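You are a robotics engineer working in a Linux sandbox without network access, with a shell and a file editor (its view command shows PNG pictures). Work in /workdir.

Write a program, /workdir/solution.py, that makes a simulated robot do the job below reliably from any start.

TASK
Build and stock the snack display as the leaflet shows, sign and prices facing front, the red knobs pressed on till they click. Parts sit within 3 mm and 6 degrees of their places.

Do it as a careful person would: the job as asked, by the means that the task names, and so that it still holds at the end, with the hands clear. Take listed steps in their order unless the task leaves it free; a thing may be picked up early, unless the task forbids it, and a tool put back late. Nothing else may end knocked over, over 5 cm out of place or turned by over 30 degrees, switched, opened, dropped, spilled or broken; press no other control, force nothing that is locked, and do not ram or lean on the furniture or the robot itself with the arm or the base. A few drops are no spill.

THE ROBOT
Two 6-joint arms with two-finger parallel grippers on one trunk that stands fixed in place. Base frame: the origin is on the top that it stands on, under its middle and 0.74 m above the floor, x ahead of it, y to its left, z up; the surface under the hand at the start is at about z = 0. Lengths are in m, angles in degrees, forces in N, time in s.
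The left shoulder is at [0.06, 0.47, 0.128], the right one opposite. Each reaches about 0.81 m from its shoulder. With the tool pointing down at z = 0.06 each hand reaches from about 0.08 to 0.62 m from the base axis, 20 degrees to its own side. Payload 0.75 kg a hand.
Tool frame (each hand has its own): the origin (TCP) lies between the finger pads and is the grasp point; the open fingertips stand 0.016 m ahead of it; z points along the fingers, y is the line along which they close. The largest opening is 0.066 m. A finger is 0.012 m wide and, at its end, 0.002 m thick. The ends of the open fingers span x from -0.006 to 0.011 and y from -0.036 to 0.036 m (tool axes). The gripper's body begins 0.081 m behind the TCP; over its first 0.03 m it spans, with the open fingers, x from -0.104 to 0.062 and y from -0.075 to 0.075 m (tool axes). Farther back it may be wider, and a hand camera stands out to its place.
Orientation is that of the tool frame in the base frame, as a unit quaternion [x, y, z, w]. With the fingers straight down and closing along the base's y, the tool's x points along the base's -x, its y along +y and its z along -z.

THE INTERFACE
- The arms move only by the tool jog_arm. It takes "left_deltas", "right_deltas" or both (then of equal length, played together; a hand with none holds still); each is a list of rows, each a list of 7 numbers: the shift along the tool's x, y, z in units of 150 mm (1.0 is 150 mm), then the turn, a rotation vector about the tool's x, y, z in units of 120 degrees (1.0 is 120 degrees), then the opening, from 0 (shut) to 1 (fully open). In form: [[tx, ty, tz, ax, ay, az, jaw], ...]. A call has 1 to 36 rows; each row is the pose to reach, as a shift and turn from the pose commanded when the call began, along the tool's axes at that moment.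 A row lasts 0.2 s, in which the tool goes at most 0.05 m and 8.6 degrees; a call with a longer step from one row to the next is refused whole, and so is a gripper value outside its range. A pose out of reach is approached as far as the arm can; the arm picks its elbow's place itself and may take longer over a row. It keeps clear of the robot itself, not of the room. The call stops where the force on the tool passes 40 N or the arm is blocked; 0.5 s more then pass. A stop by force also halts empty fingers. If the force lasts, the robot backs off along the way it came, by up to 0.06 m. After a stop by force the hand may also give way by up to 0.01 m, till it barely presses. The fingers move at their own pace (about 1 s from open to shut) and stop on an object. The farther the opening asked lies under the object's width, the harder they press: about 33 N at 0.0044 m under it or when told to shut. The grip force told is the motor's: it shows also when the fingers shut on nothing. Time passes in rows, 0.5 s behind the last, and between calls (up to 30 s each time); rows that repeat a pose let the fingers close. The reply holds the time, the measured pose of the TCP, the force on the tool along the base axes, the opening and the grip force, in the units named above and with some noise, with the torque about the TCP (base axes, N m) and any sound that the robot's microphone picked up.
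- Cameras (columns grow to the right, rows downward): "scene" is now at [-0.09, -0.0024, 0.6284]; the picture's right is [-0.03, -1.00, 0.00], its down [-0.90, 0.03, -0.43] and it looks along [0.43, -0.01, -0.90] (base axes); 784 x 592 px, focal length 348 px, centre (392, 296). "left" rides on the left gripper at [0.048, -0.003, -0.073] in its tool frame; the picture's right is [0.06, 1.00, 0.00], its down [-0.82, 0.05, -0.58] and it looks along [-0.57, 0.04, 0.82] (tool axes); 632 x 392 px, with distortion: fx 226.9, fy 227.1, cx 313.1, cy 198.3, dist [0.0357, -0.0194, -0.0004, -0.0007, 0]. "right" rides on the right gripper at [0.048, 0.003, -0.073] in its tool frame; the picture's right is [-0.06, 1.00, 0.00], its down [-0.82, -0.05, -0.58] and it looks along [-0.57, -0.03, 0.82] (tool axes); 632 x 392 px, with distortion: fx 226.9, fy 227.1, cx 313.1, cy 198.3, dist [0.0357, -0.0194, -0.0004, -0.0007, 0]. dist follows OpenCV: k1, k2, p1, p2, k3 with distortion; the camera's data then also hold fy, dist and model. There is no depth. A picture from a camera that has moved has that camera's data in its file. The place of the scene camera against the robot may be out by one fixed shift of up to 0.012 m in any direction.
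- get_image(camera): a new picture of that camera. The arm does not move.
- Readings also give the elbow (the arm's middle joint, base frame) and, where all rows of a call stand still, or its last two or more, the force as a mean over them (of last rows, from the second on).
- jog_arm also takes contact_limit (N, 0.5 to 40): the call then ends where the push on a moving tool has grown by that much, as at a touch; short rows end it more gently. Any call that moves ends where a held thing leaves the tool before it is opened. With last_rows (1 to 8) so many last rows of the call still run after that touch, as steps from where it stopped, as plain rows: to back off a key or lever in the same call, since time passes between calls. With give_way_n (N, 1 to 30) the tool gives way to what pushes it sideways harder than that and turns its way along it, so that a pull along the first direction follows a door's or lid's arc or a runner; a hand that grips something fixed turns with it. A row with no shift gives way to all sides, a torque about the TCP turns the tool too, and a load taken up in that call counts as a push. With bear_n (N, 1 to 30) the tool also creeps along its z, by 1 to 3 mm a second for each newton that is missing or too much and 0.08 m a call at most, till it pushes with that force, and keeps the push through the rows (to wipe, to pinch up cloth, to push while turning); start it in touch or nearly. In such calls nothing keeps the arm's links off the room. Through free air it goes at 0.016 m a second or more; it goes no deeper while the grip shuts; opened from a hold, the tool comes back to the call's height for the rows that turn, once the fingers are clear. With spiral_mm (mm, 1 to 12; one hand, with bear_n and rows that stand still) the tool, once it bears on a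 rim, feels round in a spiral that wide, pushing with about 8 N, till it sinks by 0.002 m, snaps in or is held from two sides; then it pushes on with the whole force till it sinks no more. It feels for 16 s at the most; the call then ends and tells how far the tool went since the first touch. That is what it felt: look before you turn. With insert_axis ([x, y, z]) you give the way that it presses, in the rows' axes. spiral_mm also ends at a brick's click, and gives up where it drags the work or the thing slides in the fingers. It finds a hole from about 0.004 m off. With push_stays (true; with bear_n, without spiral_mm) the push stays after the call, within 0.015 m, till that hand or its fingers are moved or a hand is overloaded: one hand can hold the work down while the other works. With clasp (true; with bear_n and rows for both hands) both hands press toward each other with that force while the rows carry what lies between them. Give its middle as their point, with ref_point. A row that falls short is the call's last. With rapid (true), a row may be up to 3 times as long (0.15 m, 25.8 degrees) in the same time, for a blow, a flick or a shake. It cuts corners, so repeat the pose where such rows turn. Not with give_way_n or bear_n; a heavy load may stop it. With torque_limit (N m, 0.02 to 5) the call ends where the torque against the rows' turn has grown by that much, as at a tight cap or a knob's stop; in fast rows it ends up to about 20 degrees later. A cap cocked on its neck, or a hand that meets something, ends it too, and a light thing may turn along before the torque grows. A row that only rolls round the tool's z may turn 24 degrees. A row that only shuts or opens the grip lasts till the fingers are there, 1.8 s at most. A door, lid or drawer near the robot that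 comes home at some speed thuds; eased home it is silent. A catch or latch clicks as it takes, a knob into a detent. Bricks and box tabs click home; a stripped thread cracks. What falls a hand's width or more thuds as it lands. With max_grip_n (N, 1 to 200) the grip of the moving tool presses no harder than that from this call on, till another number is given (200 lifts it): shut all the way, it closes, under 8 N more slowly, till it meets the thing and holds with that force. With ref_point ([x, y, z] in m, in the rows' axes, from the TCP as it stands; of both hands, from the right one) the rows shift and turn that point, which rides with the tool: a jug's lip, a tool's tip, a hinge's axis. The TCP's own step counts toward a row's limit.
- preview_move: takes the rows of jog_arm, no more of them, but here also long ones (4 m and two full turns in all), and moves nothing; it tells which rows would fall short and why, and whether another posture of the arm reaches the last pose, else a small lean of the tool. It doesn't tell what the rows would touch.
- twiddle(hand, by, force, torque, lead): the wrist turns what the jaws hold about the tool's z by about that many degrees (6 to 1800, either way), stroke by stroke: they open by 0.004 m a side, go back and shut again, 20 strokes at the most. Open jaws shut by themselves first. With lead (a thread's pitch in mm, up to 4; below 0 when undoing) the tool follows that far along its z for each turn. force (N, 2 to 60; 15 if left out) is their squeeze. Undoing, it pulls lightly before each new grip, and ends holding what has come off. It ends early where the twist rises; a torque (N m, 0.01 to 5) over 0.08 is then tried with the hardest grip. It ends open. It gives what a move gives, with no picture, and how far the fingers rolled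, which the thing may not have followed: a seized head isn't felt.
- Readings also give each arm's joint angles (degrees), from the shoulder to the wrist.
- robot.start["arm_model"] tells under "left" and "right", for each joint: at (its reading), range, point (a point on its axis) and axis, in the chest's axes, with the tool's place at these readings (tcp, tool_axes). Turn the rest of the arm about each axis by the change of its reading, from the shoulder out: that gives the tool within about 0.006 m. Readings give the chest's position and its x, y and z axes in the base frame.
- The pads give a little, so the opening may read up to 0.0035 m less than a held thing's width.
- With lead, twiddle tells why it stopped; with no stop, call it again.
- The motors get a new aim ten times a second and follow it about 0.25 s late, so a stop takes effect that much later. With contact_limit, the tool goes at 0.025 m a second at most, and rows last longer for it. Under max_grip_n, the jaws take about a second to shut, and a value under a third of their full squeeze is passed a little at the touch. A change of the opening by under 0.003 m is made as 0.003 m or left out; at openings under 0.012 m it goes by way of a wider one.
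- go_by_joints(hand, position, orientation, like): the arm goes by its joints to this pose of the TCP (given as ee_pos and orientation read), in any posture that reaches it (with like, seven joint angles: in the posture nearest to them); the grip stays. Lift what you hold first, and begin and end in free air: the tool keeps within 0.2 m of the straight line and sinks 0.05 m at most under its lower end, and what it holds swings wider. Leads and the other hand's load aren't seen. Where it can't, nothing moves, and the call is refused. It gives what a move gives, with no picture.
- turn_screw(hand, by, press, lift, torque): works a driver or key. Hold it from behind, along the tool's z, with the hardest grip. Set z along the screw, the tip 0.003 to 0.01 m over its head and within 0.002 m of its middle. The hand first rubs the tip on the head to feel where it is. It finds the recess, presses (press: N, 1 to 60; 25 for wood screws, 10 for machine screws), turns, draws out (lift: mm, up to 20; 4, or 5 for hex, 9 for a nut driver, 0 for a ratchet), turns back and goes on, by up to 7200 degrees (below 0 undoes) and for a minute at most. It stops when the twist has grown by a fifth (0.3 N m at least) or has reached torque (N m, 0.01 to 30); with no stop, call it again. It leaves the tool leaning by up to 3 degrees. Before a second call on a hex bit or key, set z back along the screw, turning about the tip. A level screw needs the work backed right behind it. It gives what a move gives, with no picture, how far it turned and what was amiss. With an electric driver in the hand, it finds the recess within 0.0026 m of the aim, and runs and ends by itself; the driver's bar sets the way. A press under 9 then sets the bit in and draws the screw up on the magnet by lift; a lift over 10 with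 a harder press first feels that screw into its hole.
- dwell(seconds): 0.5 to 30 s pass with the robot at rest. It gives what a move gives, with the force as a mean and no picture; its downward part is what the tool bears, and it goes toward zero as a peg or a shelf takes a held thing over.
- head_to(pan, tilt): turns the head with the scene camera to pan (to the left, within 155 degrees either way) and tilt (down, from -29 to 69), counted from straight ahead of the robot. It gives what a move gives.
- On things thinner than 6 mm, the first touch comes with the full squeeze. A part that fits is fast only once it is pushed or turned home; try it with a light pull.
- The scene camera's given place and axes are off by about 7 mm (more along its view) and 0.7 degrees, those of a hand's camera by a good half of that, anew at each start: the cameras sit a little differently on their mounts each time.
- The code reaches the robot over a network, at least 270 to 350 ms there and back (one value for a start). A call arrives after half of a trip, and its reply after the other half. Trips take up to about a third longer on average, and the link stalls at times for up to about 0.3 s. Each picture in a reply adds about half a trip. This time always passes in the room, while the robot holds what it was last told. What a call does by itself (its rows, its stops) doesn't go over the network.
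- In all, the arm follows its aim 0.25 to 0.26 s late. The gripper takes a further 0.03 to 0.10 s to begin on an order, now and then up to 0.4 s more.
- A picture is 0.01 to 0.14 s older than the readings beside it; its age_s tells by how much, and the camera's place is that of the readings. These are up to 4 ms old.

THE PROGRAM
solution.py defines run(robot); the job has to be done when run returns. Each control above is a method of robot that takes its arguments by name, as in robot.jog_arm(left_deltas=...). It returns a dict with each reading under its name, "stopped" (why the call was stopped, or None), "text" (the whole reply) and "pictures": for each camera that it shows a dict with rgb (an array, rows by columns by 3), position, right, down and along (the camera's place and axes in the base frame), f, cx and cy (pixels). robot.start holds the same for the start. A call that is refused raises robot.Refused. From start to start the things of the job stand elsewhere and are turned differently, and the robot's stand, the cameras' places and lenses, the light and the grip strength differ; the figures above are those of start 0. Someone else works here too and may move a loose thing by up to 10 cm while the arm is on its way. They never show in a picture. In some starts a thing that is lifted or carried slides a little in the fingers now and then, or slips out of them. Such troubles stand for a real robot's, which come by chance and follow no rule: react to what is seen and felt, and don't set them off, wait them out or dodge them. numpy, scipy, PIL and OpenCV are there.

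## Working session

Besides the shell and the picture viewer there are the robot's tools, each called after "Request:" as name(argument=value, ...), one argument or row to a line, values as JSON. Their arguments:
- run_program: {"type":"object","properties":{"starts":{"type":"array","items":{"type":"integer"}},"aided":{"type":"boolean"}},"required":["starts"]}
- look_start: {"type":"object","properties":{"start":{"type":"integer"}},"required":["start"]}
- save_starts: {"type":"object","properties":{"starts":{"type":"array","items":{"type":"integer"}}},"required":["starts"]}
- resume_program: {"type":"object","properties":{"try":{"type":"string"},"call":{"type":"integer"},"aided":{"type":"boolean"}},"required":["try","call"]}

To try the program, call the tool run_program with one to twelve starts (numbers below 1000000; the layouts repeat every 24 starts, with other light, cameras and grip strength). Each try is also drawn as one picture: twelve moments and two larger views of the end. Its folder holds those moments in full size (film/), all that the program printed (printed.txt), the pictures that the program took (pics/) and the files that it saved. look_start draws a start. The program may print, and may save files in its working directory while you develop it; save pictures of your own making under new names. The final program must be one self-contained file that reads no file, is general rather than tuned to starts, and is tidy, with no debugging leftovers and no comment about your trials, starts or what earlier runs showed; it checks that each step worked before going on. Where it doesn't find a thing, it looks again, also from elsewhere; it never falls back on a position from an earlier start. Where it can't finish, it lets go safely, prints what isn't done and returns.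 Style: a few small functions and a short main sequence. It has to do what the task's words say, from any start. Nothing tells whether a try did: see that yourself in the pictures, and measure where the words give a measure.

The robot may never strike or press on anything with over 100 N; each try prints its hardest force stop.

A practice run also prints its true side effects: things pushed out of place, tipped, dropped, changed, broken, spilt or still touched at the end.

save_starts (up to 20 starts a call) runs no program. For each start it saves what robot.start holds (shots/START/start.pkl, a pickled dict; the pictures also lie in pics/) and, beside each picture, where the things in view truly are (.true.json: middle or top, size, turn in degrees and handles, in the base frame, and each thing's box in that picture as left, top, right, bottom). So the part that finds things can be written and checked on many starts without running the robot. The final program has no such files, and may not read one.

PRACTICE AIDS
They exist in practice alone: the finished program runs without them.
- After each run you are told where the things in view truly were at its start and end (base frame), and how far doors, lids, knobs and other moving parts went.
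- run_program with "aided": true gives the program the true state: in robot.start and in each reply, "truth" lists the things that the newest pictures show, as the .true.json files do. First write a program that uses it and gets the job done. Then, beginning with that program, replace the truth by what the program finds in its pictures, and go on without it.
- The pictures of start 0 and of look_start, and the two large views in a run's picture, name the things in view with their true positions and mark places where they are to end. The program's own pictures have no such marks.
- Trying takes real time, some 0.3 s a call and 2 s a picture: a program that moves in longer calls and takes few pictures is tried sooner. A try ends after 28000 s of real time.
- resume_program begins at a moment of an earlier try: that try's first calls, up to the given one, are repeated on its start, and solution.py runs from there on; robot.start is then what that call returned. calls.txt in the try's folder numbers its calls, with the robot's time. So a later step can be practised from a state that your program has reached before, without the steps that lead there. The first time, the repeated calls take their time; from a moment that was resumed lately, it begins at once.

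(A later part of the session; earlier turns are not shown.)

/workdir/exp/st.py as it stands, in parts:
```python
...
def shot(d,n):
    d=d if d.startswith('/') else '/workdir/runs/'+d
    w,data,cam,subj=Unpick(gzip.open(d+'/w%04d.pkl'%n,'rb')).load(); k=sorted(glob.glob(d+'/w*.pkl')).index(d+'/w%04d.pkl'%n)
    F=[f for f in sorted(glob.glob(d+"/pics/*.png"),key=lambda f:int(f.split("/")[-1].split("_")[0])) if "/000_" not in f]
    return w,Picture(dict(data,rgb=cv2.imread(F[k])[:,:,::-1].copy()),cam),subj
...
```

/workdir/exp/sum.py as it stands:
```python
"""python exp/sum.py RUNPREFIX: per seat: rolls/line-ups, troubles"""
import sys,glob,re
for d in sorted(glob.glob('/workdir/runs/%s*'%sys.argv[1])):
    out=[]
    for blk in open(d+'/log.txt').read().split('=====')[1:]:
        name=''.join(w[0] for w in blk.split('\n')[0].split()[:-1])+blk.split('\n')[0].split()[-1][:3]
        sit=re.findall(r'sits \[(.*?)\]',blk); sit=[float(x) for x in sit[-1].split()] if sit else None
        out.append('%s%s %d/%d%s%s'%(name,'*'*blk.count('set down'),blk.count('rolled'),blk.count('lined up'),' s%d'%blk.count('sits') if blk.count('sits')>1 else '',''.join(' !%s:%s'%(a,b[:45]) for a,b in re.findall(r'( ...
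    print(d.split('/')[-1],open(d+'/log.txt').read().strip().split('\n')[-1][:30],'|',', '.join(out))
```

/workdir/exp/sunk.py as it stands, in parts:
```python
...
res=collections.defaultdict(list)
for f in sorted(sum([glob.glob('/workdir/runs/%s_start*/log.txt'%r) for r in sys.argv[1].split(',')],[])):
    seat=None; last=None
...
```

Request:
run_program(
  starts=[84,85,86,87,88,89,90,91,92,93,94,95],
)

```text
start 84: the program ran to its end; ended at 1322 s after 641 calls; force stops 0; side effects: none; picture: runs/032_start84/film.png
truly, at the start (base frame, m): display plinth middle [0.282, -0.048, 0.018], turned -19.0 degrees; riser middle [0.152, 0.32, 0.027], turned -110.0 degrees; bag shelf middle [0.321, 0.294, 0.012], turned -93.0 degrees; pink mini bag middle [0.33, -0.409, 0.04], turned -113.0 degrees; green mini bag middle [0.4, -0.52, 0.04], turned -20.0 degrees; blue mini bag middle [0.273, -0.362, 0.04], turned -79.0 degrees; sign mast middle [0.474, -0.213, 0.104], turned -95.0 degrees; riser middle [0.528, -0.059, 0.027], turned 92.0 degrees; bag shelf middle [0.436, 0.244, 0.012], turned -86.0 degrees; pink mini bag middle [0.134, -0.27, 0.04], turned -66.0 degrees; green mini bag middle [0.51, 0.115, 0.04], turned 21.0 degrees; blue mini bag middle [0.344, -0.238, 0.04], turned 133.0 degrees; sign mast middle [0.375, -0.333, 0.104], turned -117.0 degrees; header sign middle [0.594, 0.314, 0.028], turned -56.0 degrees; pink price tag middle [0.465, -0.425, 0.016], turned -146.0 degrees; green price tag middle [0.455, -0.344, 0.016], turned -114.0 degrees
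truly, at the end (base frame, m): display plinth middle [0.282, -0.048, 0.018], turned -19.0 degrees; riser middle [0.392, -0.06, 0.049], turned 99.0 degrees; bag shelf middle [0.271, -0.081, 0.034], turned 161.0 degrees; pink mini bag middle [0.228, -0.005, 0.11], turned 161.0 degrees; green mini bag middle [0.29, -0.027, 0.11], turned 161.0 degrees; blue mini bag middle [0.334, -0.103, 0.07], turned 161.0 degrees; sign mast middle [0.215, 0.058, 0.114], turned 57.0 degrees; riser middle [0.188, 0.01, 0.049], turned 171.0 degrees; bag shelf middle [0.29, -0.026, 0.074], turned 161.0 degrees; pink mini bag middle [0.208, -0.059, 0.07], turned 161.0 degrees; green mini bag middle [0.271, -0.082, 0.07], turned -18.0 degrees; blue mini bag middle [0.352, -0.047, 0.11], turned 161.0 degrees; sign mast middle [0.4, -0.006, 0.114], turned -127.0 degrees; header sign middle [0.308, 0.026, 0.178], turned -19.0 degrees; pink price tag middle [0.194, -0.103, 0.026], turned -19.0 degrees; green price tag middle [0.256, -0.125, 0.026], turned -19.0 degrees
The display is built and stocked.

start 85: the program ran to its end; ended at 2082 s after 936 calls; force stops 0; side effects: none; picture: runs/032_start85/film.png
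truly, at the start (base frame, m): display plinth middle [0.347, 0.038, 0.018], turned 171.0 degrees; riser middle [0.167, -0.073, 0.027], turned 96.0 degrees; bag shelf middle [0.333, 0.464, 0.012], turned 86.0 degrees; pink mini bag middle [0.22, -0.135, 0.04], turned 127.0 degrees; green mini bag middle [0.279, -0.266, 0.04], turned 108.0 degrees; blue mini bag middle [0.363, -0.238, 0.04], turned -86.0 degrees; sign mast middle [0.466, -0.131, 0.104], turned -92.0 degrees; riser middle [0.638, 0.112, 0.027], turned 47.0 degrees; bag shelf middle [0.412, 0.219, 0.012], turned -3.0 degrees; pink mini bag middle [0.42, -0.352, 0.04], turned -146.0 degrees; green mini bag middle [0.105, -0.076, 0.04], turned 55.0 degrees; blue mini bag middle [0.332, -0.127, 0.04], turned -67.0 degrees; sign mast middle [0.488, -0.193, 0.104], turned -90.0 degrees; header sign middle [0.509, 0.362, 0.028], turned 44.0 degrees; pink price tag middle [0.199, -0.375, 0.016], turned -97.0 degrees; green price tag middle [0.413, -0.293, 0.016], turned 82.0 degrees
truly, at the end (base frame, m): display plinth middle [0.347, 0.038, 0.018], turned 171.0 degrees; riser middle [0.45, -0.002, 0.049], turned 152.0 degrees; bag shelf middle [0.344, 0.014, 0.074], turned 171.0 degrees; pink mini bag middle [0.409, 0.005, 0.11], turned 171.0 degrees; green mini bag middle [0.353, 0.075, 0.07], turned -8.0 degrees; blue mini bag middle [0.278, 0.025, 0.11], turned -9.0 degrees; sign mast middle [0.239, -0.025, 0.114], turned -69.0 degrees; riser middle [0.237, 0.03, 0.049], turned -75.0 degrees; bag shelf middle [0.352, 0.074, 0.034], turned -9.0 degrees; pink mini bag middle [0.418, 0.065, 0.07], turned -8.0 degrees; green mini bag middle [0.343, 0.014, 0.11], turned -9.0 degrees; blue mini bag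 middle [0.287, 0.083, 0.07], turned -8.0 degrees; sign mast middle [0.432, -0.054, 0.114], turned -157.0 degrees; header sign middle [0.336, -0.039, 0.178], turned 171.0 degrees; pink price tag middle [0.424, 0.109, 0.026], turned 171.0 degrees; green price tag middle [0.359, 0.119, 0.026], turned 171.0 degrees
Trouble: the knob has shifted in the fingers
Trouble: the green bag has shifted in the fingers
The display is built and stocked.

start 86: the program ran to its end; ended at 1504 s after 730 calls; force stops 0; side effects: none; picture: runs/032_start86/film.png
truly, at the start (base frame, m): display plinth middle [0.383, -0.002, 0.018], turned -96.0 degrees; riser middle [0.219, 0.5, 0.027], turned 169.0 degrees; bag shelf middle [0.302, 0.326, 0.012], turned -90.0 degrees; pink mini bag middle [0.328, -0.3, 0.04], turned 20.0 degrees; green mini bag middle [0.162, -0.245, 0.04], turned -14.0 degrees; blue mini bag middle [0.207, -0.019, 0.04], turned 89.0 degrees; sign mast middle [0.559, -0.061, 0.104], turned -87.0 degrees; riser middle [0.146, 0.016, 0.027], turned 88.0 degrees; bag shelf middle [0.376, 0.282, 0.012], turned 81.0 degrees; pink mini bag middle [0.165, -0.32, 0.04], turned 158.0 degrees; green mini bag middle [0.211, 0.064, 0.04], turned 93.0 degrees; blue mini bag middle [0.41, -0.225, 0.04], turned 128.0 degrees; sign mast middle [0.352, -0.247, 0.104], turned -109.0 degrees; header sign middle [0.526, 0.277, 0.028], turned -130.0 degrees; pink price tag middle [0.238, -0.114, 0.016], turned -103.0 degrees; green price tag middle [0.171, 0.146, 0.016], turned 158.0 degrees
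truly, at the end (base frame, m): display plinth middle [0.383, -0.002, 0.018], turned -96.0 degrees; riser middle [0.418, 0.104, 0.049], turned -3.0 degrees; bag shelf middle [0.406, -0.003, 0.074], turned 84.0 degrees; pink mini bag middle [0.413, 0.062, 0.11], turned 83.0 degrees; green mini bag middle [0.348, 0.002, 0.07], turned 84.0 degrees; blue mini bag middle [0.398, -0.068, 0.11], turned -96.0 degrees; sign mast middle [0.45, -0.107, 0.114], turned 19.0 degrees; riser middle [0.395, -0.111, 0.049], turned -136.0 degrees; bag shelf middle [0.348, 0.002, 0.034], turned 84.0 degrees; pink mini bag middle [0.355, 0.067, 0.07], turned -96.0 degrees; green mini bag middle [0.406, -0.003, 0.11], turned -96.0 degrees; blue mini bag middle [0.341, -0.064, 0.07], turned -96.0 degrees; sign mast middle [0.471, 0.088, 0.114], turned 161.0 degrees; header sign middle [0.461, -0.01, 0.178], turned -96.0 degrees; pink price tag middle [0.308, 0.073, 0.026], turned -97.0 degrees; green price tag middle [0.301, 0.007, 0.026], turned -97.0 degrees
Trouble: the shelf is not where it was
The display is built and stocked.

start 87: the program ran to its end; ended at 1496 s after 768 calls; force stops 0; side effects: none; picture: runs/032_start87/film.png
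truly, at the start (base frame, m): display plinth middle [0.436, -0.007, 0.018], turned 0.0 degrees; riser middle [0.104, 0.145, 0.027], turned 114.0 degrees; bag shelf middle [0.309, 0.281, 0.012], turned 90.0 degrees; pink mini bag middle [0.157, -0.135, 0.04], turned 77.0 degrees; green mini bag middle [0.208, -0.432, 0.04], turned -130.0 degrees; blue mini bag middle [0.417, -0.315, 0.04], turned 48.0 degrees; sign mast middle [0.432, -0.252, 0.104], turned -108.0 degrees; riser middle [0.186, 0.162, 0.027], turned -110.0 degrees; bag shelf middle [0.375, 0.274, 0.012], turned -94.0 degrees; pink mini bag middle [0.447, -0.498, 0.04], turned -118.0 degrees; green mini bag middle [0.329, -0.514, 0.04], turned -153.0 degrees; blue mini bag middle [0.331, -0.36, 0.04], turned -9.0 degrees; sign mast middle [0.472, -0.197, 0.104], turned -71.0 degrees; header sign middle [0.573, 0.255, 0.028], turned 37.0 degrees; pink price tag middle [0.159, -0.261, 0.016], turned 58.0 degrees; green price tag middle [0.355, -0.248, 0.016], turned -22.0 degrees
truly, at the end (base frame, m): display plinth middle [0.436, -0.007, 0.018], turned 0.0 degrees; bag shelf middle [0.437, 0.017, 0.074], turned 0.0 degrees; pink mini bag middle [0.372, 0.017, 0.11], turned -1.0 degrees; green mini bag middle [0.435, -0.043, 0.07], turned 180.0 degrees; blue mini bag middle [0.503, 0.016, 0.11], turned 179.0 degrees; sign mast middle [0.535, 0.071, 0.114], turned -7.0 degrees; riser middle [0.328, 0.017, 0.049], turned 88.0 degrees; bag shelf middle [0.436, -0.043, 0.034], turned 0.0 degrees; pink mini bag middle [0.37, -0.043, 0.07], turned 0.0 degrees; green mini bag middle [0.437, 0.016, 0.11], turned 180.0 degrees; blue mini bag middle [0.503, -0.043, 0.07], turned 180.0 degrees; sign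 mast middle [0.338, 0.072, 0.114], turned 66.0 degrees; header sign middle [0.436, 0.072, 0.178], turned 0.0 degrees; pink price tag middle [0.37, -0.088, 0.026], turned 0.0 degrees; green price tag middle [0.436, -0.088, 0.026], turned 0.0 degrees; blue price tag middle [0.502, -0.089, 0.026], turned 0.0 degrees
The display is built and stocked.

start 88: the program ran to its end; ended at 1401 s after 665 calls; force stops 0; side effects: none; picture: runs/032_start88/film.png
truly, at the start (base frame, m): display plinth middle [0.4, -0.055, 0.018], turned -89.0 degrees; riser middle [0.348, 0.168, 0.027], turned 100.0 degrees; bag shelf middle [0.124, 0.226, 0.012], turned -98.0 degrees; pink mini bag middle [0.476, -0.415, 0.04], turned -161.0 degrees; green mini bag middle [0.377, -0.418, 0.04], turned 30.0 degrees; blue mini bag middle [0.246, -0.13, 0.04], turned 7.0 degrees; sign mast middle [0.444, -0.22, 0.104], turned -92.0 degrees; riser middle [0.294, 0.152, 0.027], turned 40.0 degrees; bag shelf middle [0.336, 0.361, 0.012], turned -96.0 degrees; pink mini bag middle [0.255, -0.223, 0.04], turned 65.0 degrees; green mini bag middle [0.561, -0.006, 0.04], turned 4.0 degrees; blue mini bag middle [0.201, -0.324, 0.04], turned 158.0 degrees; sign mast middle [0.444, -0.275, 0.104], turned -126.0 degrees; header sign middle [0.45, 0.236, 0.028], turned 96.0 degrees; pink price tag middle [0.315, -0.5, 0.016], turned 135.0 degrees; green price tag middle [0.217, -0.026, 0.016], turned -2.0 degrees
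truly, at the end (base frame, m): display plinth middle [0.4, -0.055, 0.018], turned -89.0 degrees; riser middle [0.422, 0.053, 0.049], turned -112.0 degrees; bag shelf middle [0.424, -0.056, 0.074], turned 91.0 degrees; pink mini bag middle [0.422, 0.01, 0.11], turned -89.0 degrees; green mini bag middle [0.423, -0.055, 0.11], turned -89.0 degrees; blue mini bag middle [0.425, -0.121, 0.11], turned -89.0 degrees; sign mast middle [0.477, 0.044, 0.114], turned 37.0 degrees; riser middle [0.426, -0.163, 0.049], turned -93.0 degrees; bag shelf middle [0.364, -0.055, 0.034], turned 91.0 degrees; pink mini bag middle [0.363, 0.011, 0.07], turned -89.0 degrees; green mini bag middle [0.363, -0.055, 0.07], turned -89.0 degrees; blue mini bag middle [0.365, -0.122, 0.07], turned -89.0 degrees; sign mast middle [0.48, -0.152, 0.114], turned -104.0 degrees; header sign middle [0.478, -0.054, 0.178], turned -89.0 degrees; pink price tag middle [0.318, 0.011, 0.026], turned -89.0 degrees; green price tag middle [0.318, -0.056, 0.026], turned -89.0 degrees
The display is built and stocked.

start 89: the program ran to its end; ended at 1520 s after 751 calls; force stops 0; side effects: none; picture: runs/032_start89/film.png
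truly, at the start (base frame, m): display plinth middle [0.396, 0.077, 0.018], turned -85.0 degrees; riser middle [0.201, 0.294, 0.027], turned 59.0 degrees; bag shelf middle [0.323, 0.47, 0.012], turned 74.0 degrees; pink mini bag middle [0.258, -0.29, 0.04], turned -139.0 degrees; green mini bag middle [0.368, -0.434, 0.04], turned 128.0 degrees; blue mini bag middle [0.081, -0.247, 0.04], turned -67.0 degrees; sign mast middle [0.421, -0.19, 0.104], turned -62.0 degrees; riser middle [0.107, 0.096, 0.027], turned 78.0 degrees; bag shelf middle [0.428, 0.427, 0.012], turned 93.0 degrees; pink mini bag middle [0.587, 0.037, 0.04], turned -33.0 degrees; green mini bag middle [0.192, 0.006, 0.04], turned 141.0 degrees; blue mini bag middle [0.218, -0.144, 0.04], turned -144.0 degrees; sign mast middle [0.368, -0.219, 0.104], turned -91.0 degrees; header sign middle [0.583, 0.413, 0.028], turned 128.0 degrees; pink price tag middle [0.293, -0.21, 0.016], turned -168.0 degrees; green price tag middle [0.244, 0.102, 0.016], turned -134.0 degrees
truly, at the end (base frame, m): display plinth middle [0.396, 0.077, 0.018], turned -85.0 degrees; riser middle [0.411, 0.187, 0.049], turned -63.0 degrees; bag shelf middle [0.419, 0.079, 0.074], turned -85.0 degrees; pink mini bag middle [0.354, 0.141, 0.07], turned 95.0 degrees; green mini bag middle [0.36, 0.075, 0.07], turned -85.0 degrees; blue mini bag middle [0.366, 0.008, 0.07], turned 95.0 degrees; sign mast middle [0.466, 0.181, 0.114], turned -109.0 degrees; riser middle [0.429, -0.028, 0.049], turned -157.0 degrees; bag shelf middle [0.36, 0.074, 0.034], turned -85.0 degrees; pink mini bag middle [0.414, 0.145, 0.11], turned 96.0 degrees; green mini bag middle [0.42, 0.08, 0.11], turned -85.0 degrees; blue mini bag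 middle [0.426, 0.015, 0.11], turned 95.0 degrees; sign mast middle [0.482, -0.015, 0.114], turned -123.0 degrees; header sign middle [0.474, 0.083, 0.178], turned -85.0 degrees; pink price tag middle [0.309, 0.135, 0.026], turned -86.0 degrees; green price tag middle [0.315, 0.07, 0.026], turned -85.0 degrees
The display is built and stocked.

start 90: the program ran to its end; ended at 1643 s after 785 calls; force stops 0; side effects: none; picture: runs/032_start90/film.png
truly, at the start (base frame, m): display plinth middle [0.38, 0.043, 0.018], turned -90.0 degrees; riser middle [0.289, 0.216, 0.027], turned 118.0 degrees; bag shelf middle [0.588, 0.192, 0.012], turned -106.0 degrees; pink mini bag middle [0.29, -0.183, 0.04], turned 26.0 degrees; green mini bag middle [0.057, -0.323, 0.04], turned -136.0 degrees; blue mini bag middle [0.368, -0.213, 0.04], turned 24.0 degrees; sign mast middle [0.486, -0.171, 0.104], turned -91.0 degrees; riser middle [0.105, 0.151, 0.027], turned -104.0 degrees; bag shelf middle [0.292, 0.576, 0.012], turned -12.0 degrees; pink mini bag middle [0.369, -0.289, 0.04], turned -87.0 degrees; green mini bag middle [0.197, 0.108, 0.04], turned -96.0 degrees; blue mini bag middle [0.469, -0.295, 0.04], turned 172.0 degrees; sign mast middle [0.435, -0.232, 0.104], turned -63.0 degrees; header sign middle [0.417, 0.344, 0.028], turned -153.0 degrees; pink price tag middle [0.362, -0.433, 0.016], turned 10.0 degrees; green price tag middle [0.211, -0.357, 0.016], turned 32.0 degrees
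truly, at the end (base frame, m): display plinth middle [0.38, 0.043, 0.018], turned -90.0 degrees; riser middle [0.404, 0.151, 0.049], turned -39.0 degrees; bag shelf middle [0.404, 0.043, 0.074], turned -90.0 degrees; pink mini bag middle [0.403, 0.11, 0.11], turned 90.0 degrees; green mini bag middle [0.345, 0.043, 0.07], turned -90.0 degrees; blue mini bag middle [0.403, -0.022, 0.11], turned 90.0 degrees; sign mast middle [0.458, -0.055, 0.114], turned 39.0 degrees; riser middle [0.405, -0.065, 0.049], turned 30.0 degrees; bag shelf middle [0.344, 0.043, 0.034], turned 90.0 degrees; pink mini bag middle [0.343, 0.108, 0.07], turned 90.0 degrees; green mini bag middle [0.403, 0.044, 0.11], turned 90.0 degrees; blue mini bag middle [0.345, -0.022, 0.07], turned 90.0 degrees; sign mast middle [0.458, 0.141, 0.114], turned -83.0 degrees; header sign middle [0.458, 0.044, 0.178], turned -90.0 degrees; pink price tag middle [0.299, 0.109, 0.026], turned -90.0 degrees; green price tag middle [0.299, 0.043, 0.026], turned -89.0 degrees
Trouble: the knob is not where it was
The display is built and stocked.

start 91: the program ran to its end; ended at 1479 s after 715 calls; force stops 0; side effects: none; picture: runs/032_start91/film.png
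truly, at the start (base frame, m): display plinth middle [0.398, 0.062, 0.018], turned -90.0 degrees; riser middle [0.575, 0.287, 0.027], turned -67.0 degrees; bag shelf middle [0.291, 0.332, 0.012], turned -90.0 degrees; pink mini bag middle [0.294, -0.133, 0.04], turned 4.0 degrees; green mini bag middle [0.335, -0.335, 0.04], turned -88.0 degrees; blue mini bag middle [0.194, -0.109, 0.04], turned 61.0 degrees; sign mast middle [0.381, -0.178, 0.104], turned -68.0 degrees; riser middle [0.248, 0.08, 0.027], turned -162.0 degrees; bag shelf middle [0.406, 0.358, 0.012], turned -94.0 degrees; pink mini bag middle [0.193, -0.217, 0.04], turned 76.0 degrees; green mini bag middle [0.242, -0.01, 0.04], turned 139.0 degrees; blue mini bag middle [0.172, -0.331, 0.04], turned 71.0 degrees; sign mast middle [0.499, -0.192, 0.104], turned -114.0 degrees; header sign middle [0.465, 0.367, 0.028], turned -91.0 degrees; pink price tag middle [0.4, -0.426, 0.016], turned 163.0 degrees; green price tag middle [0.403, -0.353, 0.016], turned -126.0 degrees
truly, at the end (base frame, m): display plinth middle [0.398, 0.062, 0.018], turned -90.0 degrees; riser middle [0.422, 0.17, 0.049], turned -72.0 degrees; bag shelf middle [0.423, 0.062, 0.074], turned 91.0 degrees; pink mini bag middle [0.422, 0.129, 0.11], turned 91.0 degrees; green mini bag middle [0.361, 0.061, 0.07], turned 90.0 degrees; blue mini bag middle [0.424, -0.003, 0.11], turned -89.0 degrees; sign mast middle [0.476, 0.161, 0.114], turned 32.0 degrees; riser middle [0.423, -0.046, 0.049], turned -18.0 degrees; bag shelf middle [0.361, 0.062, 0.034], turned -90.0 degrees; pink mini bag middle [0.36, 0.128, 0.07], turned 90.0 degrees; green mini bag middle [0.422, 0.062, 0.11], turned -89.0 degrees; blue mini bag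 middle [0.361, -0.004, 0.07], turned -90.0 degrees; sign mast middle [0.476, -0.035, 0.114], turned -102.0 degrees; header sign middle [0.477, 0.063, 0.178], turned -90.0 degrees; pink price tag middle [0.316, 0.127, 0.026], turned -90.0 degrees; green price tag middle [0.316, 0.061, 0.026], turned -89.0 degrees
The display is built and stocked.

start 92: the program ran to its end; ended at 1450 s after 726 calls; force stops 0; side effects: none; picture: runs/032_start92/film.png
truly, at the start (base frame, m): display plinth middle [0.321, 0.063, 0.018], turned 86.0 degrees; riser middle [0.271, 0.297, 0.027], turned 10.0 degrees; bag shelf middle [0.327, 0.399, 0.012], turned -88.0 degrees; pink mini bag middle [0.331, -0.273, 0.04], turned -30.0 degrees; green mini bag middle [0.101, -0.232, 0.04], turned -25.0 degrees; blue mini bag middle [0.345, -0.176, 0.04], turned 117.0 degrees; sign mast middle [0.473, -0.111, 0.104], turned -127.0 degrees; riser middle [0.224, 0.508, 0.027], turned 137.0 degrees; bag shelf middle [0.396, 0.365, 0.012], turned -91.0 degrees; pink mini bag middle [0.204, -0.335, 0.04], turned 95.0 degrees; green mini bag middle [0.518, 0.1, 0.04], turned -118.0 degrees; blue mini bag middle [0.251, -0.129, 0.04], turned -150.0 degrees; sign mast middle [0.445, -0.179, 0.104], turned -61.0 degrees; header sign middle [0.567, 0.277, 0.028], turned -19.0 degrees; pink price tag middle [0.321, -0.356, 0.016], turned -58.0 degrees; green price tag middle [0.169, -0.13, 0.016], turned -133.0 degrees
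truly, at the end (base frame, m): display plinth middle [0.321, 0.063, 0.018], turned 86.0 degrees; riser middle [0.288, -0.042, 0.049], turned 164.0 degrees; bag shelf middle [0.297, 0.066, 0.074], turned -95.0 degrees; pink mini bag middle [0.292, -0.001, 0.11], turned -95.0 degrees; green mini bag middle [0.357, 0.059, 0.07], turned 86.0 degrees; blue mini bag middle [0.302, 0.131, 0.11], turned -95.0 degrees; sign mast middle [0.251, 0.167, 0.114], turned 177.0 degrees; riser middle [0.305, 0.173, 0.049], turned 102.0 degrees; bag shelf middle [0.357, 0.06, 0.034], turned -94.0 degrees; pink mini bag middle [0.351, -0.006, 0.07], turned 86.0 degrees; green mini bag middle [0.298, 0.066, 0.11], turned 85.0 degrees; blue mini bag middle [0.361, 0.126, 0.07], turned 85.0 degrees; sign mast middle [0.236, -0.028, 0.114], turned -14.0 degrees; header sign middle [0.243, 0.069, 0.178], turned 86.0 degrees; pink price tag middle [0.397, -0.009, 0.026], turned 86.0 degrees; green price tag middle [0.403, 0.057, 0.026], turned 86.0 degrees
Trouble: the riser is not where it was
The display is built and stocked.

start 93: the program ran to its end; ended at 1558 s after 724 calls; force stops 0; side effects: none; picture: runs/032_start93/film.png
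truly, at the start (base frame, m): display plinth middle [0.391, 0.083, 0.018], turned -92.0 degrees; riser middle [0.238, 0.157, 0.027], turned -138.0 degrees; bag shelf middle [0.326, 0.378, 0.012], turned -85.0 degrees; pink mini bag middle [0.295, -0.121, 0.04], turned -92.0 degrees; green mini bag middle [0.138, -0.336, 0.04], turned -151.0 degrees; blue mini bag middle [0.429, -0.102, 0.04], turned -127.0 degrees; sign mast middle [0.383, -0.191, 0.104], turned -91.0 degrees; riser middle [0.15, 0.364, 0.027], turned 114.0 degrees; bag shelf middle [0.392, 0.358, 0.012], turned -90.0 degrees; pink mini bag middle [0.426, -0.235, 0.04], turned -6.0 degrees; green mini bag middle [0.209, -0.13, 0.04], turned 27.0 degrees; blue mini bag middle [0.561, 0.139, 0.04], turned 40.0 degrees; sign mast middle [0.479, -0.166, 0.104], turned -108.0 degrees; header sign middle [0.548, 0.384, 0.028], turned 4.0 degrees; pink price tag middle [0.125, -0.254, 0.016], turned 122.0 degrees; green price tag middle [0.13, -0.01, 0.016], turned -3.0 degrees
truly, at the end (base frame, m): display plinth middle [0.391, 0.083, 0.018], turned -92.0 degrees; riser middle [0.418, 0.19, 0.049], turned -20.0 degrees; bag shelf middle [0.415, 0.082, 0.074], turned 88.0 degrees; pink mini bag middle [0.416, 0.148, 0.11], turned 88.0 degrees; green mini bag middle [0.355, 0.085, 0.07], turned -93.0 degrees; blue mini bag middle [0.353, 0.018, 0.07], turned 88.0 degrees; sign mast middle [0.473, 0.178, 0.114], turned 4.0 degrees; riser middle [0.412, -0.026, 0.049], turned -46.0 degrees; bag shelf middle [0.355, 0.084, 0.034], turned -92.0 degrees; pink mini bag middle [0.357, 0.15, 0.07], turned 88.0 degrees; green mini bag middle [0.414, 0.083, 0.11], turned 88.0 degrees; blue mini bag middle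 [0.413, 0.015, 0.11], turned 88.0 degrees; sign mast middle [0.467, -0.018, 0.114], turned -99.0 degrees; header sign middle [0.47, 0.08, 0.178], turned -92.0 degrees; pink price tag middle [0.312, 0.151, 0.026], turned -92.0 degrees; green price tag middle [0.31, 0.085, 0.026], turned -92.0 degrees
The display is built and stocked.

start 94: the program ran to its end; ended at 1750 s after 813 calls; force stops 0; side effects: none; picture: runs/032_start94/film.png
truly, at the start (base frame, m): display plinth middle [0.377, 0.014, 0.018], turned 179.0 degrees; riser middle [0.337, 0.442, 0.027], turned 14.0 degrees; bag shelf middle [0.324, 0.288, 0.012], turned -90.0 degrees; pink mini bag middle [0.403, -0.509, 0.04], turned -107.0 degrees; green mini bag middle [0.46, -0.356, 0.04], turned -158.0 degrees; blue mini bag middle [0.574, -0.065, 0.04], turned 24.0 degrees; sign mast middle [0.365, -0.166, 0.104], turned -88.0 degrees; riser middle [0.146, 0.191, 0.027], turned -31.0 degrees; bag shelf middle [0.427, 0.287, 0.012], turned -87.0 degrees; pink mini bag middle [0.291, -0.165, 0.04], turned 3.0 degrees; green mini bag middle [0.215, -0.24, 0.04], turned 150.0 degrees; blue mini bag middle [0.182, -0.365, 0.04], turned 74.0 degrees; sign mast middle [0.45, -0.219, 0.104], turned -68.0 degrees; header sign middle [0.556, 0.258, 0.028], turned 100.0 degrees; pink price tag middle [0.432, -0.139, 0.016], turned 156.0 degrees; green price tag middle [0.203, -0.142, 0.016], turned -9.0 degrees
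truly, at the end (base frame, m): display plinth middle [0.377, 0.014, 0.018], turned 179.0 degrees; bag shelf middle [0.376, -0.009, 0.074], turned -1.0 degrees; pink mini bag middle [0.443, -0.01, 0.11], turned 179.0 degrees; green mini bag middle [0.376, -0.009, 0.11], turned -1.0 degrees; blue mini bag middle [0.311, -0.007, 0.11], turned -1.0 degrees; sign mast middle [0.473, -0.067, 0.114], turned -24.0 degrees; riser middle [0.268, -0.007, 0.049], turned 42.0 degrees; bag shelf middle [0.377, 0.05, 0.034], turned -1.0 degrees; pink mini bag middle [0.444, 0.049, 0.07], turned -1.0 degrees; green mini bag middle [0.377, 0.051, 0.07], turned 179.0 degrees; blue mini bag middle [0.311, 0.051, 0.07], turned -1.0 degrees; sign mast middle [0.278, -0.062, 0.114], turned 111.0 degrees; header sign middle [0.376, -0.064, 0.178], turned 179.0 degrees; pink price tag middle [0.445, 0.094, 0.026], turned 179.0 degrees; green price tag middle [0.379, 0.096, 0.026], turned 179.0 degrees; blue price tag middle [0.313, 0.097, 0.026], turned 179.0 degrees
The display is built and stocked.

start 95: the program ran to its end; ended at 1359 s after 675 calls; force stops 0; side effects: none; picture: runs/032_start95/film.png
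truly, at the start (base frame, m): display plinth middle [0.382, 0.058, 0.018], turned -90.0 degrees; riser middle [0.182, 0.048, 0.027], turned -175.0 degrees; bag shelf middle [0.323, 0.442, 0.012], turned -89.0 degrees; pink mini bag middle [0.131, -0.11, 0.04], turned 61.0 degrees; green mini bag middle [0.394, -0.221, 0.04], turned 61.0 degrees; blue mini bag middle [0.296, -0.122, 0.04], turned 71.0 degrees; sign mast middle [0.443, -0.118, 0.104], turned -111.0 degrees; riser middle [0.226, 0.17, 0.027], turned 11.0 degrees; bag shelf middle [0.415, 0.35, 0.012], turned -92.0 degrees; pink mini bag middle [0.168, -0.326, 0.04], turned -50.0 degrees; green mini bag middle [0.54, 0.155, 0.04], turned -98.0 degrees; blue mini bag middle [0.298, -0.428, 0.04], turned 86.0 degrees; sign mast middle [0.364, -0.155, 0.104], turned -117.0 degrees; header sign middle [0.515, 0.33, 0.028], turned -107.0 degrees; pink price tag middle [0.116, -0.222, 0.016], turned -79.0 degrees; green price tag middle [0.397, -0.373, 0.016], turned 56.0 degrees
truly, at the end (base frame, m): display plinth middle [0.382, 0.058, 0.018], turned -90.0 degrees; riser middle [0.406, -0.05, 0.049], turned 34.0 degrees; bag shelf middle [0.405, 0.058, 0.074], turned 90.0 degrees; pink mini bag middle [0.405, 0.123, 0.11], turned -90.0 degrees; green mini bag middle [0.405, 0.058, 0.11], turned -89.0 degrees; blue mini bag middle [0.405, -0.008, 0.11], turned -90.0 degrees; sign mast middle [0.46, 0.156, 0.114], turned -118.0 degrees; riser middle [0.406, 0.166, 0.049], turned 146.0 degrees; bag shelf middle [0.346, 0.058, 0.034], turned -90.0 degrees; pink mini bag middle [0.345, 0.123, 0.07], turned 90.0 degrees; green mini bag middle [0.346, 0.057, 0.07], turned -89.0 degrees; blue mini bag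 middle [0.347, -0.008, 0.07], turned -90.0 degrees; sign mast middle [0.46, -0.04, 0.114], turned -141.0 degrees; header sign middle [0.46, 0.058, 0.178], turned -90.0 degrees; pink price tag middle [0.3, 0.124, 0.026], turned -90.0 degrees; green price tag middle [0.3, 0.058, 0.026], turned -90.0 degrees
The display is built and stocked.
```

```bash
cd /workdir && for d in runs/032_start*; do echo "$(basename $d) snaps $(grep -c snap $d/log.txt) thuds $(grep -c thud $d/log.txt) recheck $(grep -c RECHECK $d/log.txt) leans $(grep -c LEANS $d/log.txt) knobs: $(grep 'pressed 1$' $d/log.txt | sed 's/.*probed \(\[[^]]*\]\).*/\1/' | tr '\n' ' ')"; done; ls runs/032_start95 | grep -v "^[ow][0-9]\|^state"; ls runs/032_start95/film; python exp/sum.py 032 | sed 's/ s[0-9]//g' | cut -c1-330
```

```text
032_start84 snaps 2 thuds 0 recheck 0 leans 0 knobs: [0.3, -2.6, -7.2, -0.1, -1.2, 0.1] [1.8, -3.1, -7.3, -0.7, -1.5, 0.1] 
032_start85 snaps 2 thuds 0 recheck 0 leans 0 knobs: [-3.9, 1.2, -8.4, 1.1, 1.2, 0.1] [0.3, 3.4, -8.1, 0.4, 0.6, 0.2] 
032_start86 snaps 2 thuds 0 recheck 0 leans 0 knobs: [0.7, 2.9, -11.3, 0.6, -0.4, -0.2] [-2.6, 1.0, -7.3, 0.6, 0.4, -0.4] 
032_start87 snaps 2 thuds 0 recheck 0 leans 0 knobs: [-0.3, -3.9, -17.9, 0.1, -0.1, -0.3] [-0.2, -3.1, -14.9, -1.1, -2.0, 0.1] 
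032_start88 snaps 2 thuds 0 recheck 0 leans 0 knobs: [-0.6, 2.5, -12.8, 0.3, -0.8, 0.2] [-0.6, 1.4, -8.4, 0.8, 0.8, -0.2] 
032_start89 snaps 2 thuds 0 recheck 0 leans 0 knobs: [1.8, 1.3, -7.5, 0.9, -1.1, 0.2] [1.4, 1.2, -8.5, 1.2, -1.0, -0.1] 
032_start90 snaps 2 thuds 0 recheck 0 leans 0 knobs: [1.4, 1.1, -9.1, 1.6, -1.9, -0.3] [-5.5, 2.7, -14.7, -0.6, -2.1, -0.7] 
032_start91 snaps 2 thuds 0 recheck 0 leans 0 knobs: [0.3, 0.9, -7.3, 0.6, -0.8, -0.1] [-0.0, 2.5, -9.6, 0.2, -1.4, -0.3] 
032_start92 snaps 2 thuds 0 recheck 0 leans 0 knobs: [-1.3, 0.3, -14.0, -0.8, 1.1, -0.0] [-3.7, -1.3, -15.4, -0.2, -0.4, 0.0] 
032_start93 snaps 2 thuds 0 recheck 1 leans 0 knobs: [1.0, 1.5, -8.4, 0.7, -0.4, 0.3] [0.1, 2.5, -12.7, 0.6, -1.6, 0.6] 
032_start94 snaps 2 thuds 0 recheck 0 leans 0 knobs: [-3.4, 0.3, -9.8, -1.2, 1.0, -0.3] [-0.7, 1.1, -8.2, 1.2, 0.9, 0.5] 
032_start95 snaps 2 thuds 0 recheck 0 leans 0 knobs: [-0.1, 1.4, -6.4, 5.5, -5.3, -0.5] [0.9, 3.2, -7.7, 0.8, -1.8, -0.2] 
calls.txt
film
film.png
follows.pkl
log.txt
pics
printed.txt
replies.txt
solution.py
00_0s.png
01_50s.png
02_138s.png
03_210s.png
04_312s.png
05_455s.png
06_690s.png
07_814s.png
08_930s.png
09_1123s.png
10_1357s.png
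11_1359s.png
032_start84  641 1318.8 end; cpu 229 | pre 0/0, lmas 1/2, rmas 1/2, hea 5/15, lkno 1/3, rkno 2/5, lris 1/3, rris* 2/6, lshe* 1/2, ushe 1/2, ugbag 1/2, upbag 1/4, ubbag 1/2, lgbag 1/4, lpbag 1/3, lbbag 1/2, ptag 1/2, gtag 1/2, btag 1/3
032_start85  936 2079.1 end; cpu 436 | pre***** 0/0, lmas 1/3, rmas 1/3, hea 1/3, lkno* 0/0 !237:the knob has shifted in the fingers, lkno 3/9, rkno 1/4, lris 3/10, rris 1/2, lshe 1/2, ushe 1/2, ugbag* 2/6 !505:the green bag has shifted in the fingers, ugbag 1/4, upbag 1/4, ubbag* 2/8, lgbag* 2/5, lpbag 2/7, lbbag* 1/4, ptag* 1/
032_start86  730 1501.8 end; cpu 276 | pre 0/0, lmas 1/4, rmas 4/12, hea* 4/11, lkno 1/2, rkno* 1/2, lris 1/2, rris 1/3, lshe 0/0 !350:the shelf is not where it was, lshe 1/2, pre 0/0, ushe 1/2, ugbag 1/2, upbag* 2/6, ubbag 1/2, lgbag 1/4, lpbag* 1/2, lbbag 1/3, ptag* 1/2, gtag 1/2, btag 1/2
032_start87  768 1493.1 end; cpu 246 | pre 0/0, lmas 3/9, rmas 7/26, hea 1/3, lkno 1/3, rkno 2/6, lris 1/2, rris 3/11, lshe 2/6, ushe* 1/4, ugbag 1/3, upbag 2/6, ubbag 5/17, lgbag 1/2, lpbag 1/2, lbbag 1/2, ptag 1/2, gtag 1/2, btag 1/3
032_start88  665 1398.6 end; cpu 236 | pre 0/0, lmas 1/2, rmas 3/10, hea* 1/2, lkno 3/9, rkno* 1/2, lris 1/3, rris 1/4, lshe 1/4, ushe 1/4, ugbag 1/2, upbag 3/9, ubbag 1/2, lgbag* 1/2, lpbag 1/2, lbbag 1/4, ptag 1/3, gtag 1/2, btag 1/2
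032_start89  751 1517.6 end; cpu 258 | pre* 0/0, lmas 1/2, rmas 4/16, hea* 2/4, lkno 1/3, rkno 2/8, lris 1/3, rris 1/2, lshe 1/4, ushe 2/6, ugbag 1/3, upbag 3/9, ubbag 1/2, lgbag 1/4, lpbag* 1/2, lbbag 1/4, ptag* 1/2, gtag 1/2, btag 3/9
032_start90  785 1639.8 end; cpu 264 | pre 0/0, lmas 4/13, rmas 1/3, hea 1/3, lkno 1/2, rkno 0/0 !209:the knob is not where it was, rkno* 2/6, lris 1/2, rris 3/8, lshe 1/2, ushe 2/4, ugbag 2/4, upbag 4/12, ubbag 1/3, lgbag* 1/2, lpbag* 1/2, lbbag 1/2, ptag* 1/2, gtag 1/2, btag 3/9
032_start91  715 1476.0 end; cpu 243 | pre 0/0, lmas 4/12, rmas 1/2, hea 1/2, lkno 1/2, rkno 2/8, lris 1/2, rris 2/5, lshe 1/2, ushe 2/7, ugbag 1/2, upbag 1/4, ubbag 3/9, lgbag 2/7, lpbag* 3/7, lbbag 1/2, ptag* 1/3, gtag 1/2, btag 1/3
032_start92  726 1448.0 end; cpu 254 | pre 0/0, lmas 2/5, rmas 1/2, hea 2/4, lkno 1/2, rkno 1/4, lris* 1/2, rris 0/0 !249:the riser is not where it was, rris 2/6, lshe 1/2, ushe 1/2, ugbag 1/4, upbag 1/2, ubbag* 1/2, lgbag* 1/2, lpbag 1/3, lbbag* 1/2, ptag* 1/3, gtag* 1/2, btag* 2/5
032_start93  724 1555.9 end; cpu 265 | pre* 0/0, lmas 1/2, rmas 1/2, hea 1/2, lkno 1/3, rkno 2/4, lris 1/2, rris 1/2, lshe 1/2, ushe 1/4, ugbag* 2/6, upbag* 2/6, ubbag 1/2, lgbag* 1/2, lpbag* 5/11, lbbag 1/2, ptag* 1/2, gtag* 1/2, btag 1/2
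032_start94  813 1746.9 end; cpu 286 | pre* 0/0, lmas 1/3, rmas 3/8, hea* 1/2, lkno* 1/3, rkno 1/4, lris 1/3, rris 1/2, lshe 1/2, ushe 1/2, ugbag 1/3, upbag* 1/2, ubbag 1/3, lgbag* 2/5, lpbag* 1/3, lbbag 5/16, ptag* 1/3, gtag* 1/2, btag* 2/4
032_start95  675 1356.4 end; cpu 237 | pre 0/0, lmas 1/4, rmas 1/3, hea 1/2, lkno 1/3, rkno 1/4, lris 1/2, rris 2/8, lshe 1/3, ushe 1/2, ugbag 2/6, upbag* 1/2, ubbag 1/3, lgbag* 1/2, lpbag* 1/4, lbbag 1/3, ptag* 1/2, gtag 2/7, btag 2/6
```

```bash
cd /workdir && cat > exp/ends.py <<'EOF'
"""python exp/ends.py RUN: last hand picture and last scene picture (cropped) of each try -> v/a.jpg, v/b.jpg"""
import sys,glob,cv2,numpy as np
A,B=[],[]
for d in sorted(glob.glob('/workdir/runs/%s_start*'%sys.argv[1]),key=lambda d:int(d.split('start')[-1])):
    F=sorted(glob.glob(d+'/pics/*.png'),key=lambda f:int(f.split('/')[-1].split('_')[0])); n=d.split('start')[-1]
    h=cv2.imread([f for f in F if 'scene' not in f][-1])[:300,76:556].copy(); cv2.putText(h,n,(5,22),0,.8,(255,255,255),2); A.append(h)
    s=cv2.imread([f for f in F if 'scene' in f][-1]); hsv=cv2.cvtColor(s,cv2.COLOR_BGR2HSV)
    m=((hsv[...,0]>95)&(hsv[...,0]<120)|(hsv[...,0]>45)&(hsv[...,0]<75))&(hsv[...,1]>140)&(hsv[...,2]>50); m[:150]=0; m[430:]=0; m[:,:250]=0; m[:,540:]=0
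    y,x=np.median(np.argwhere(m),0).astype(int); c=cv2.resize(s[y-90:y+70,x-80:x+80],(480,480),interpolation=cv2.INTER_CUBIC); cv2.putText(c,n,(5,22),0,.8,(255,255,255),2); B.append(c)
for L,o in ((A,'a'),(B,'b')):
    L+=[0*L[0]]*(-len(L)%4); cv2.imwrite('/workdir/v/%s.jpg'%o,np.vstack([np.hstack(L[k:k+4]) for k in range(0,len(L),4)]))
EOF
python exp/ends.py 032
```

```text
(no output)
```

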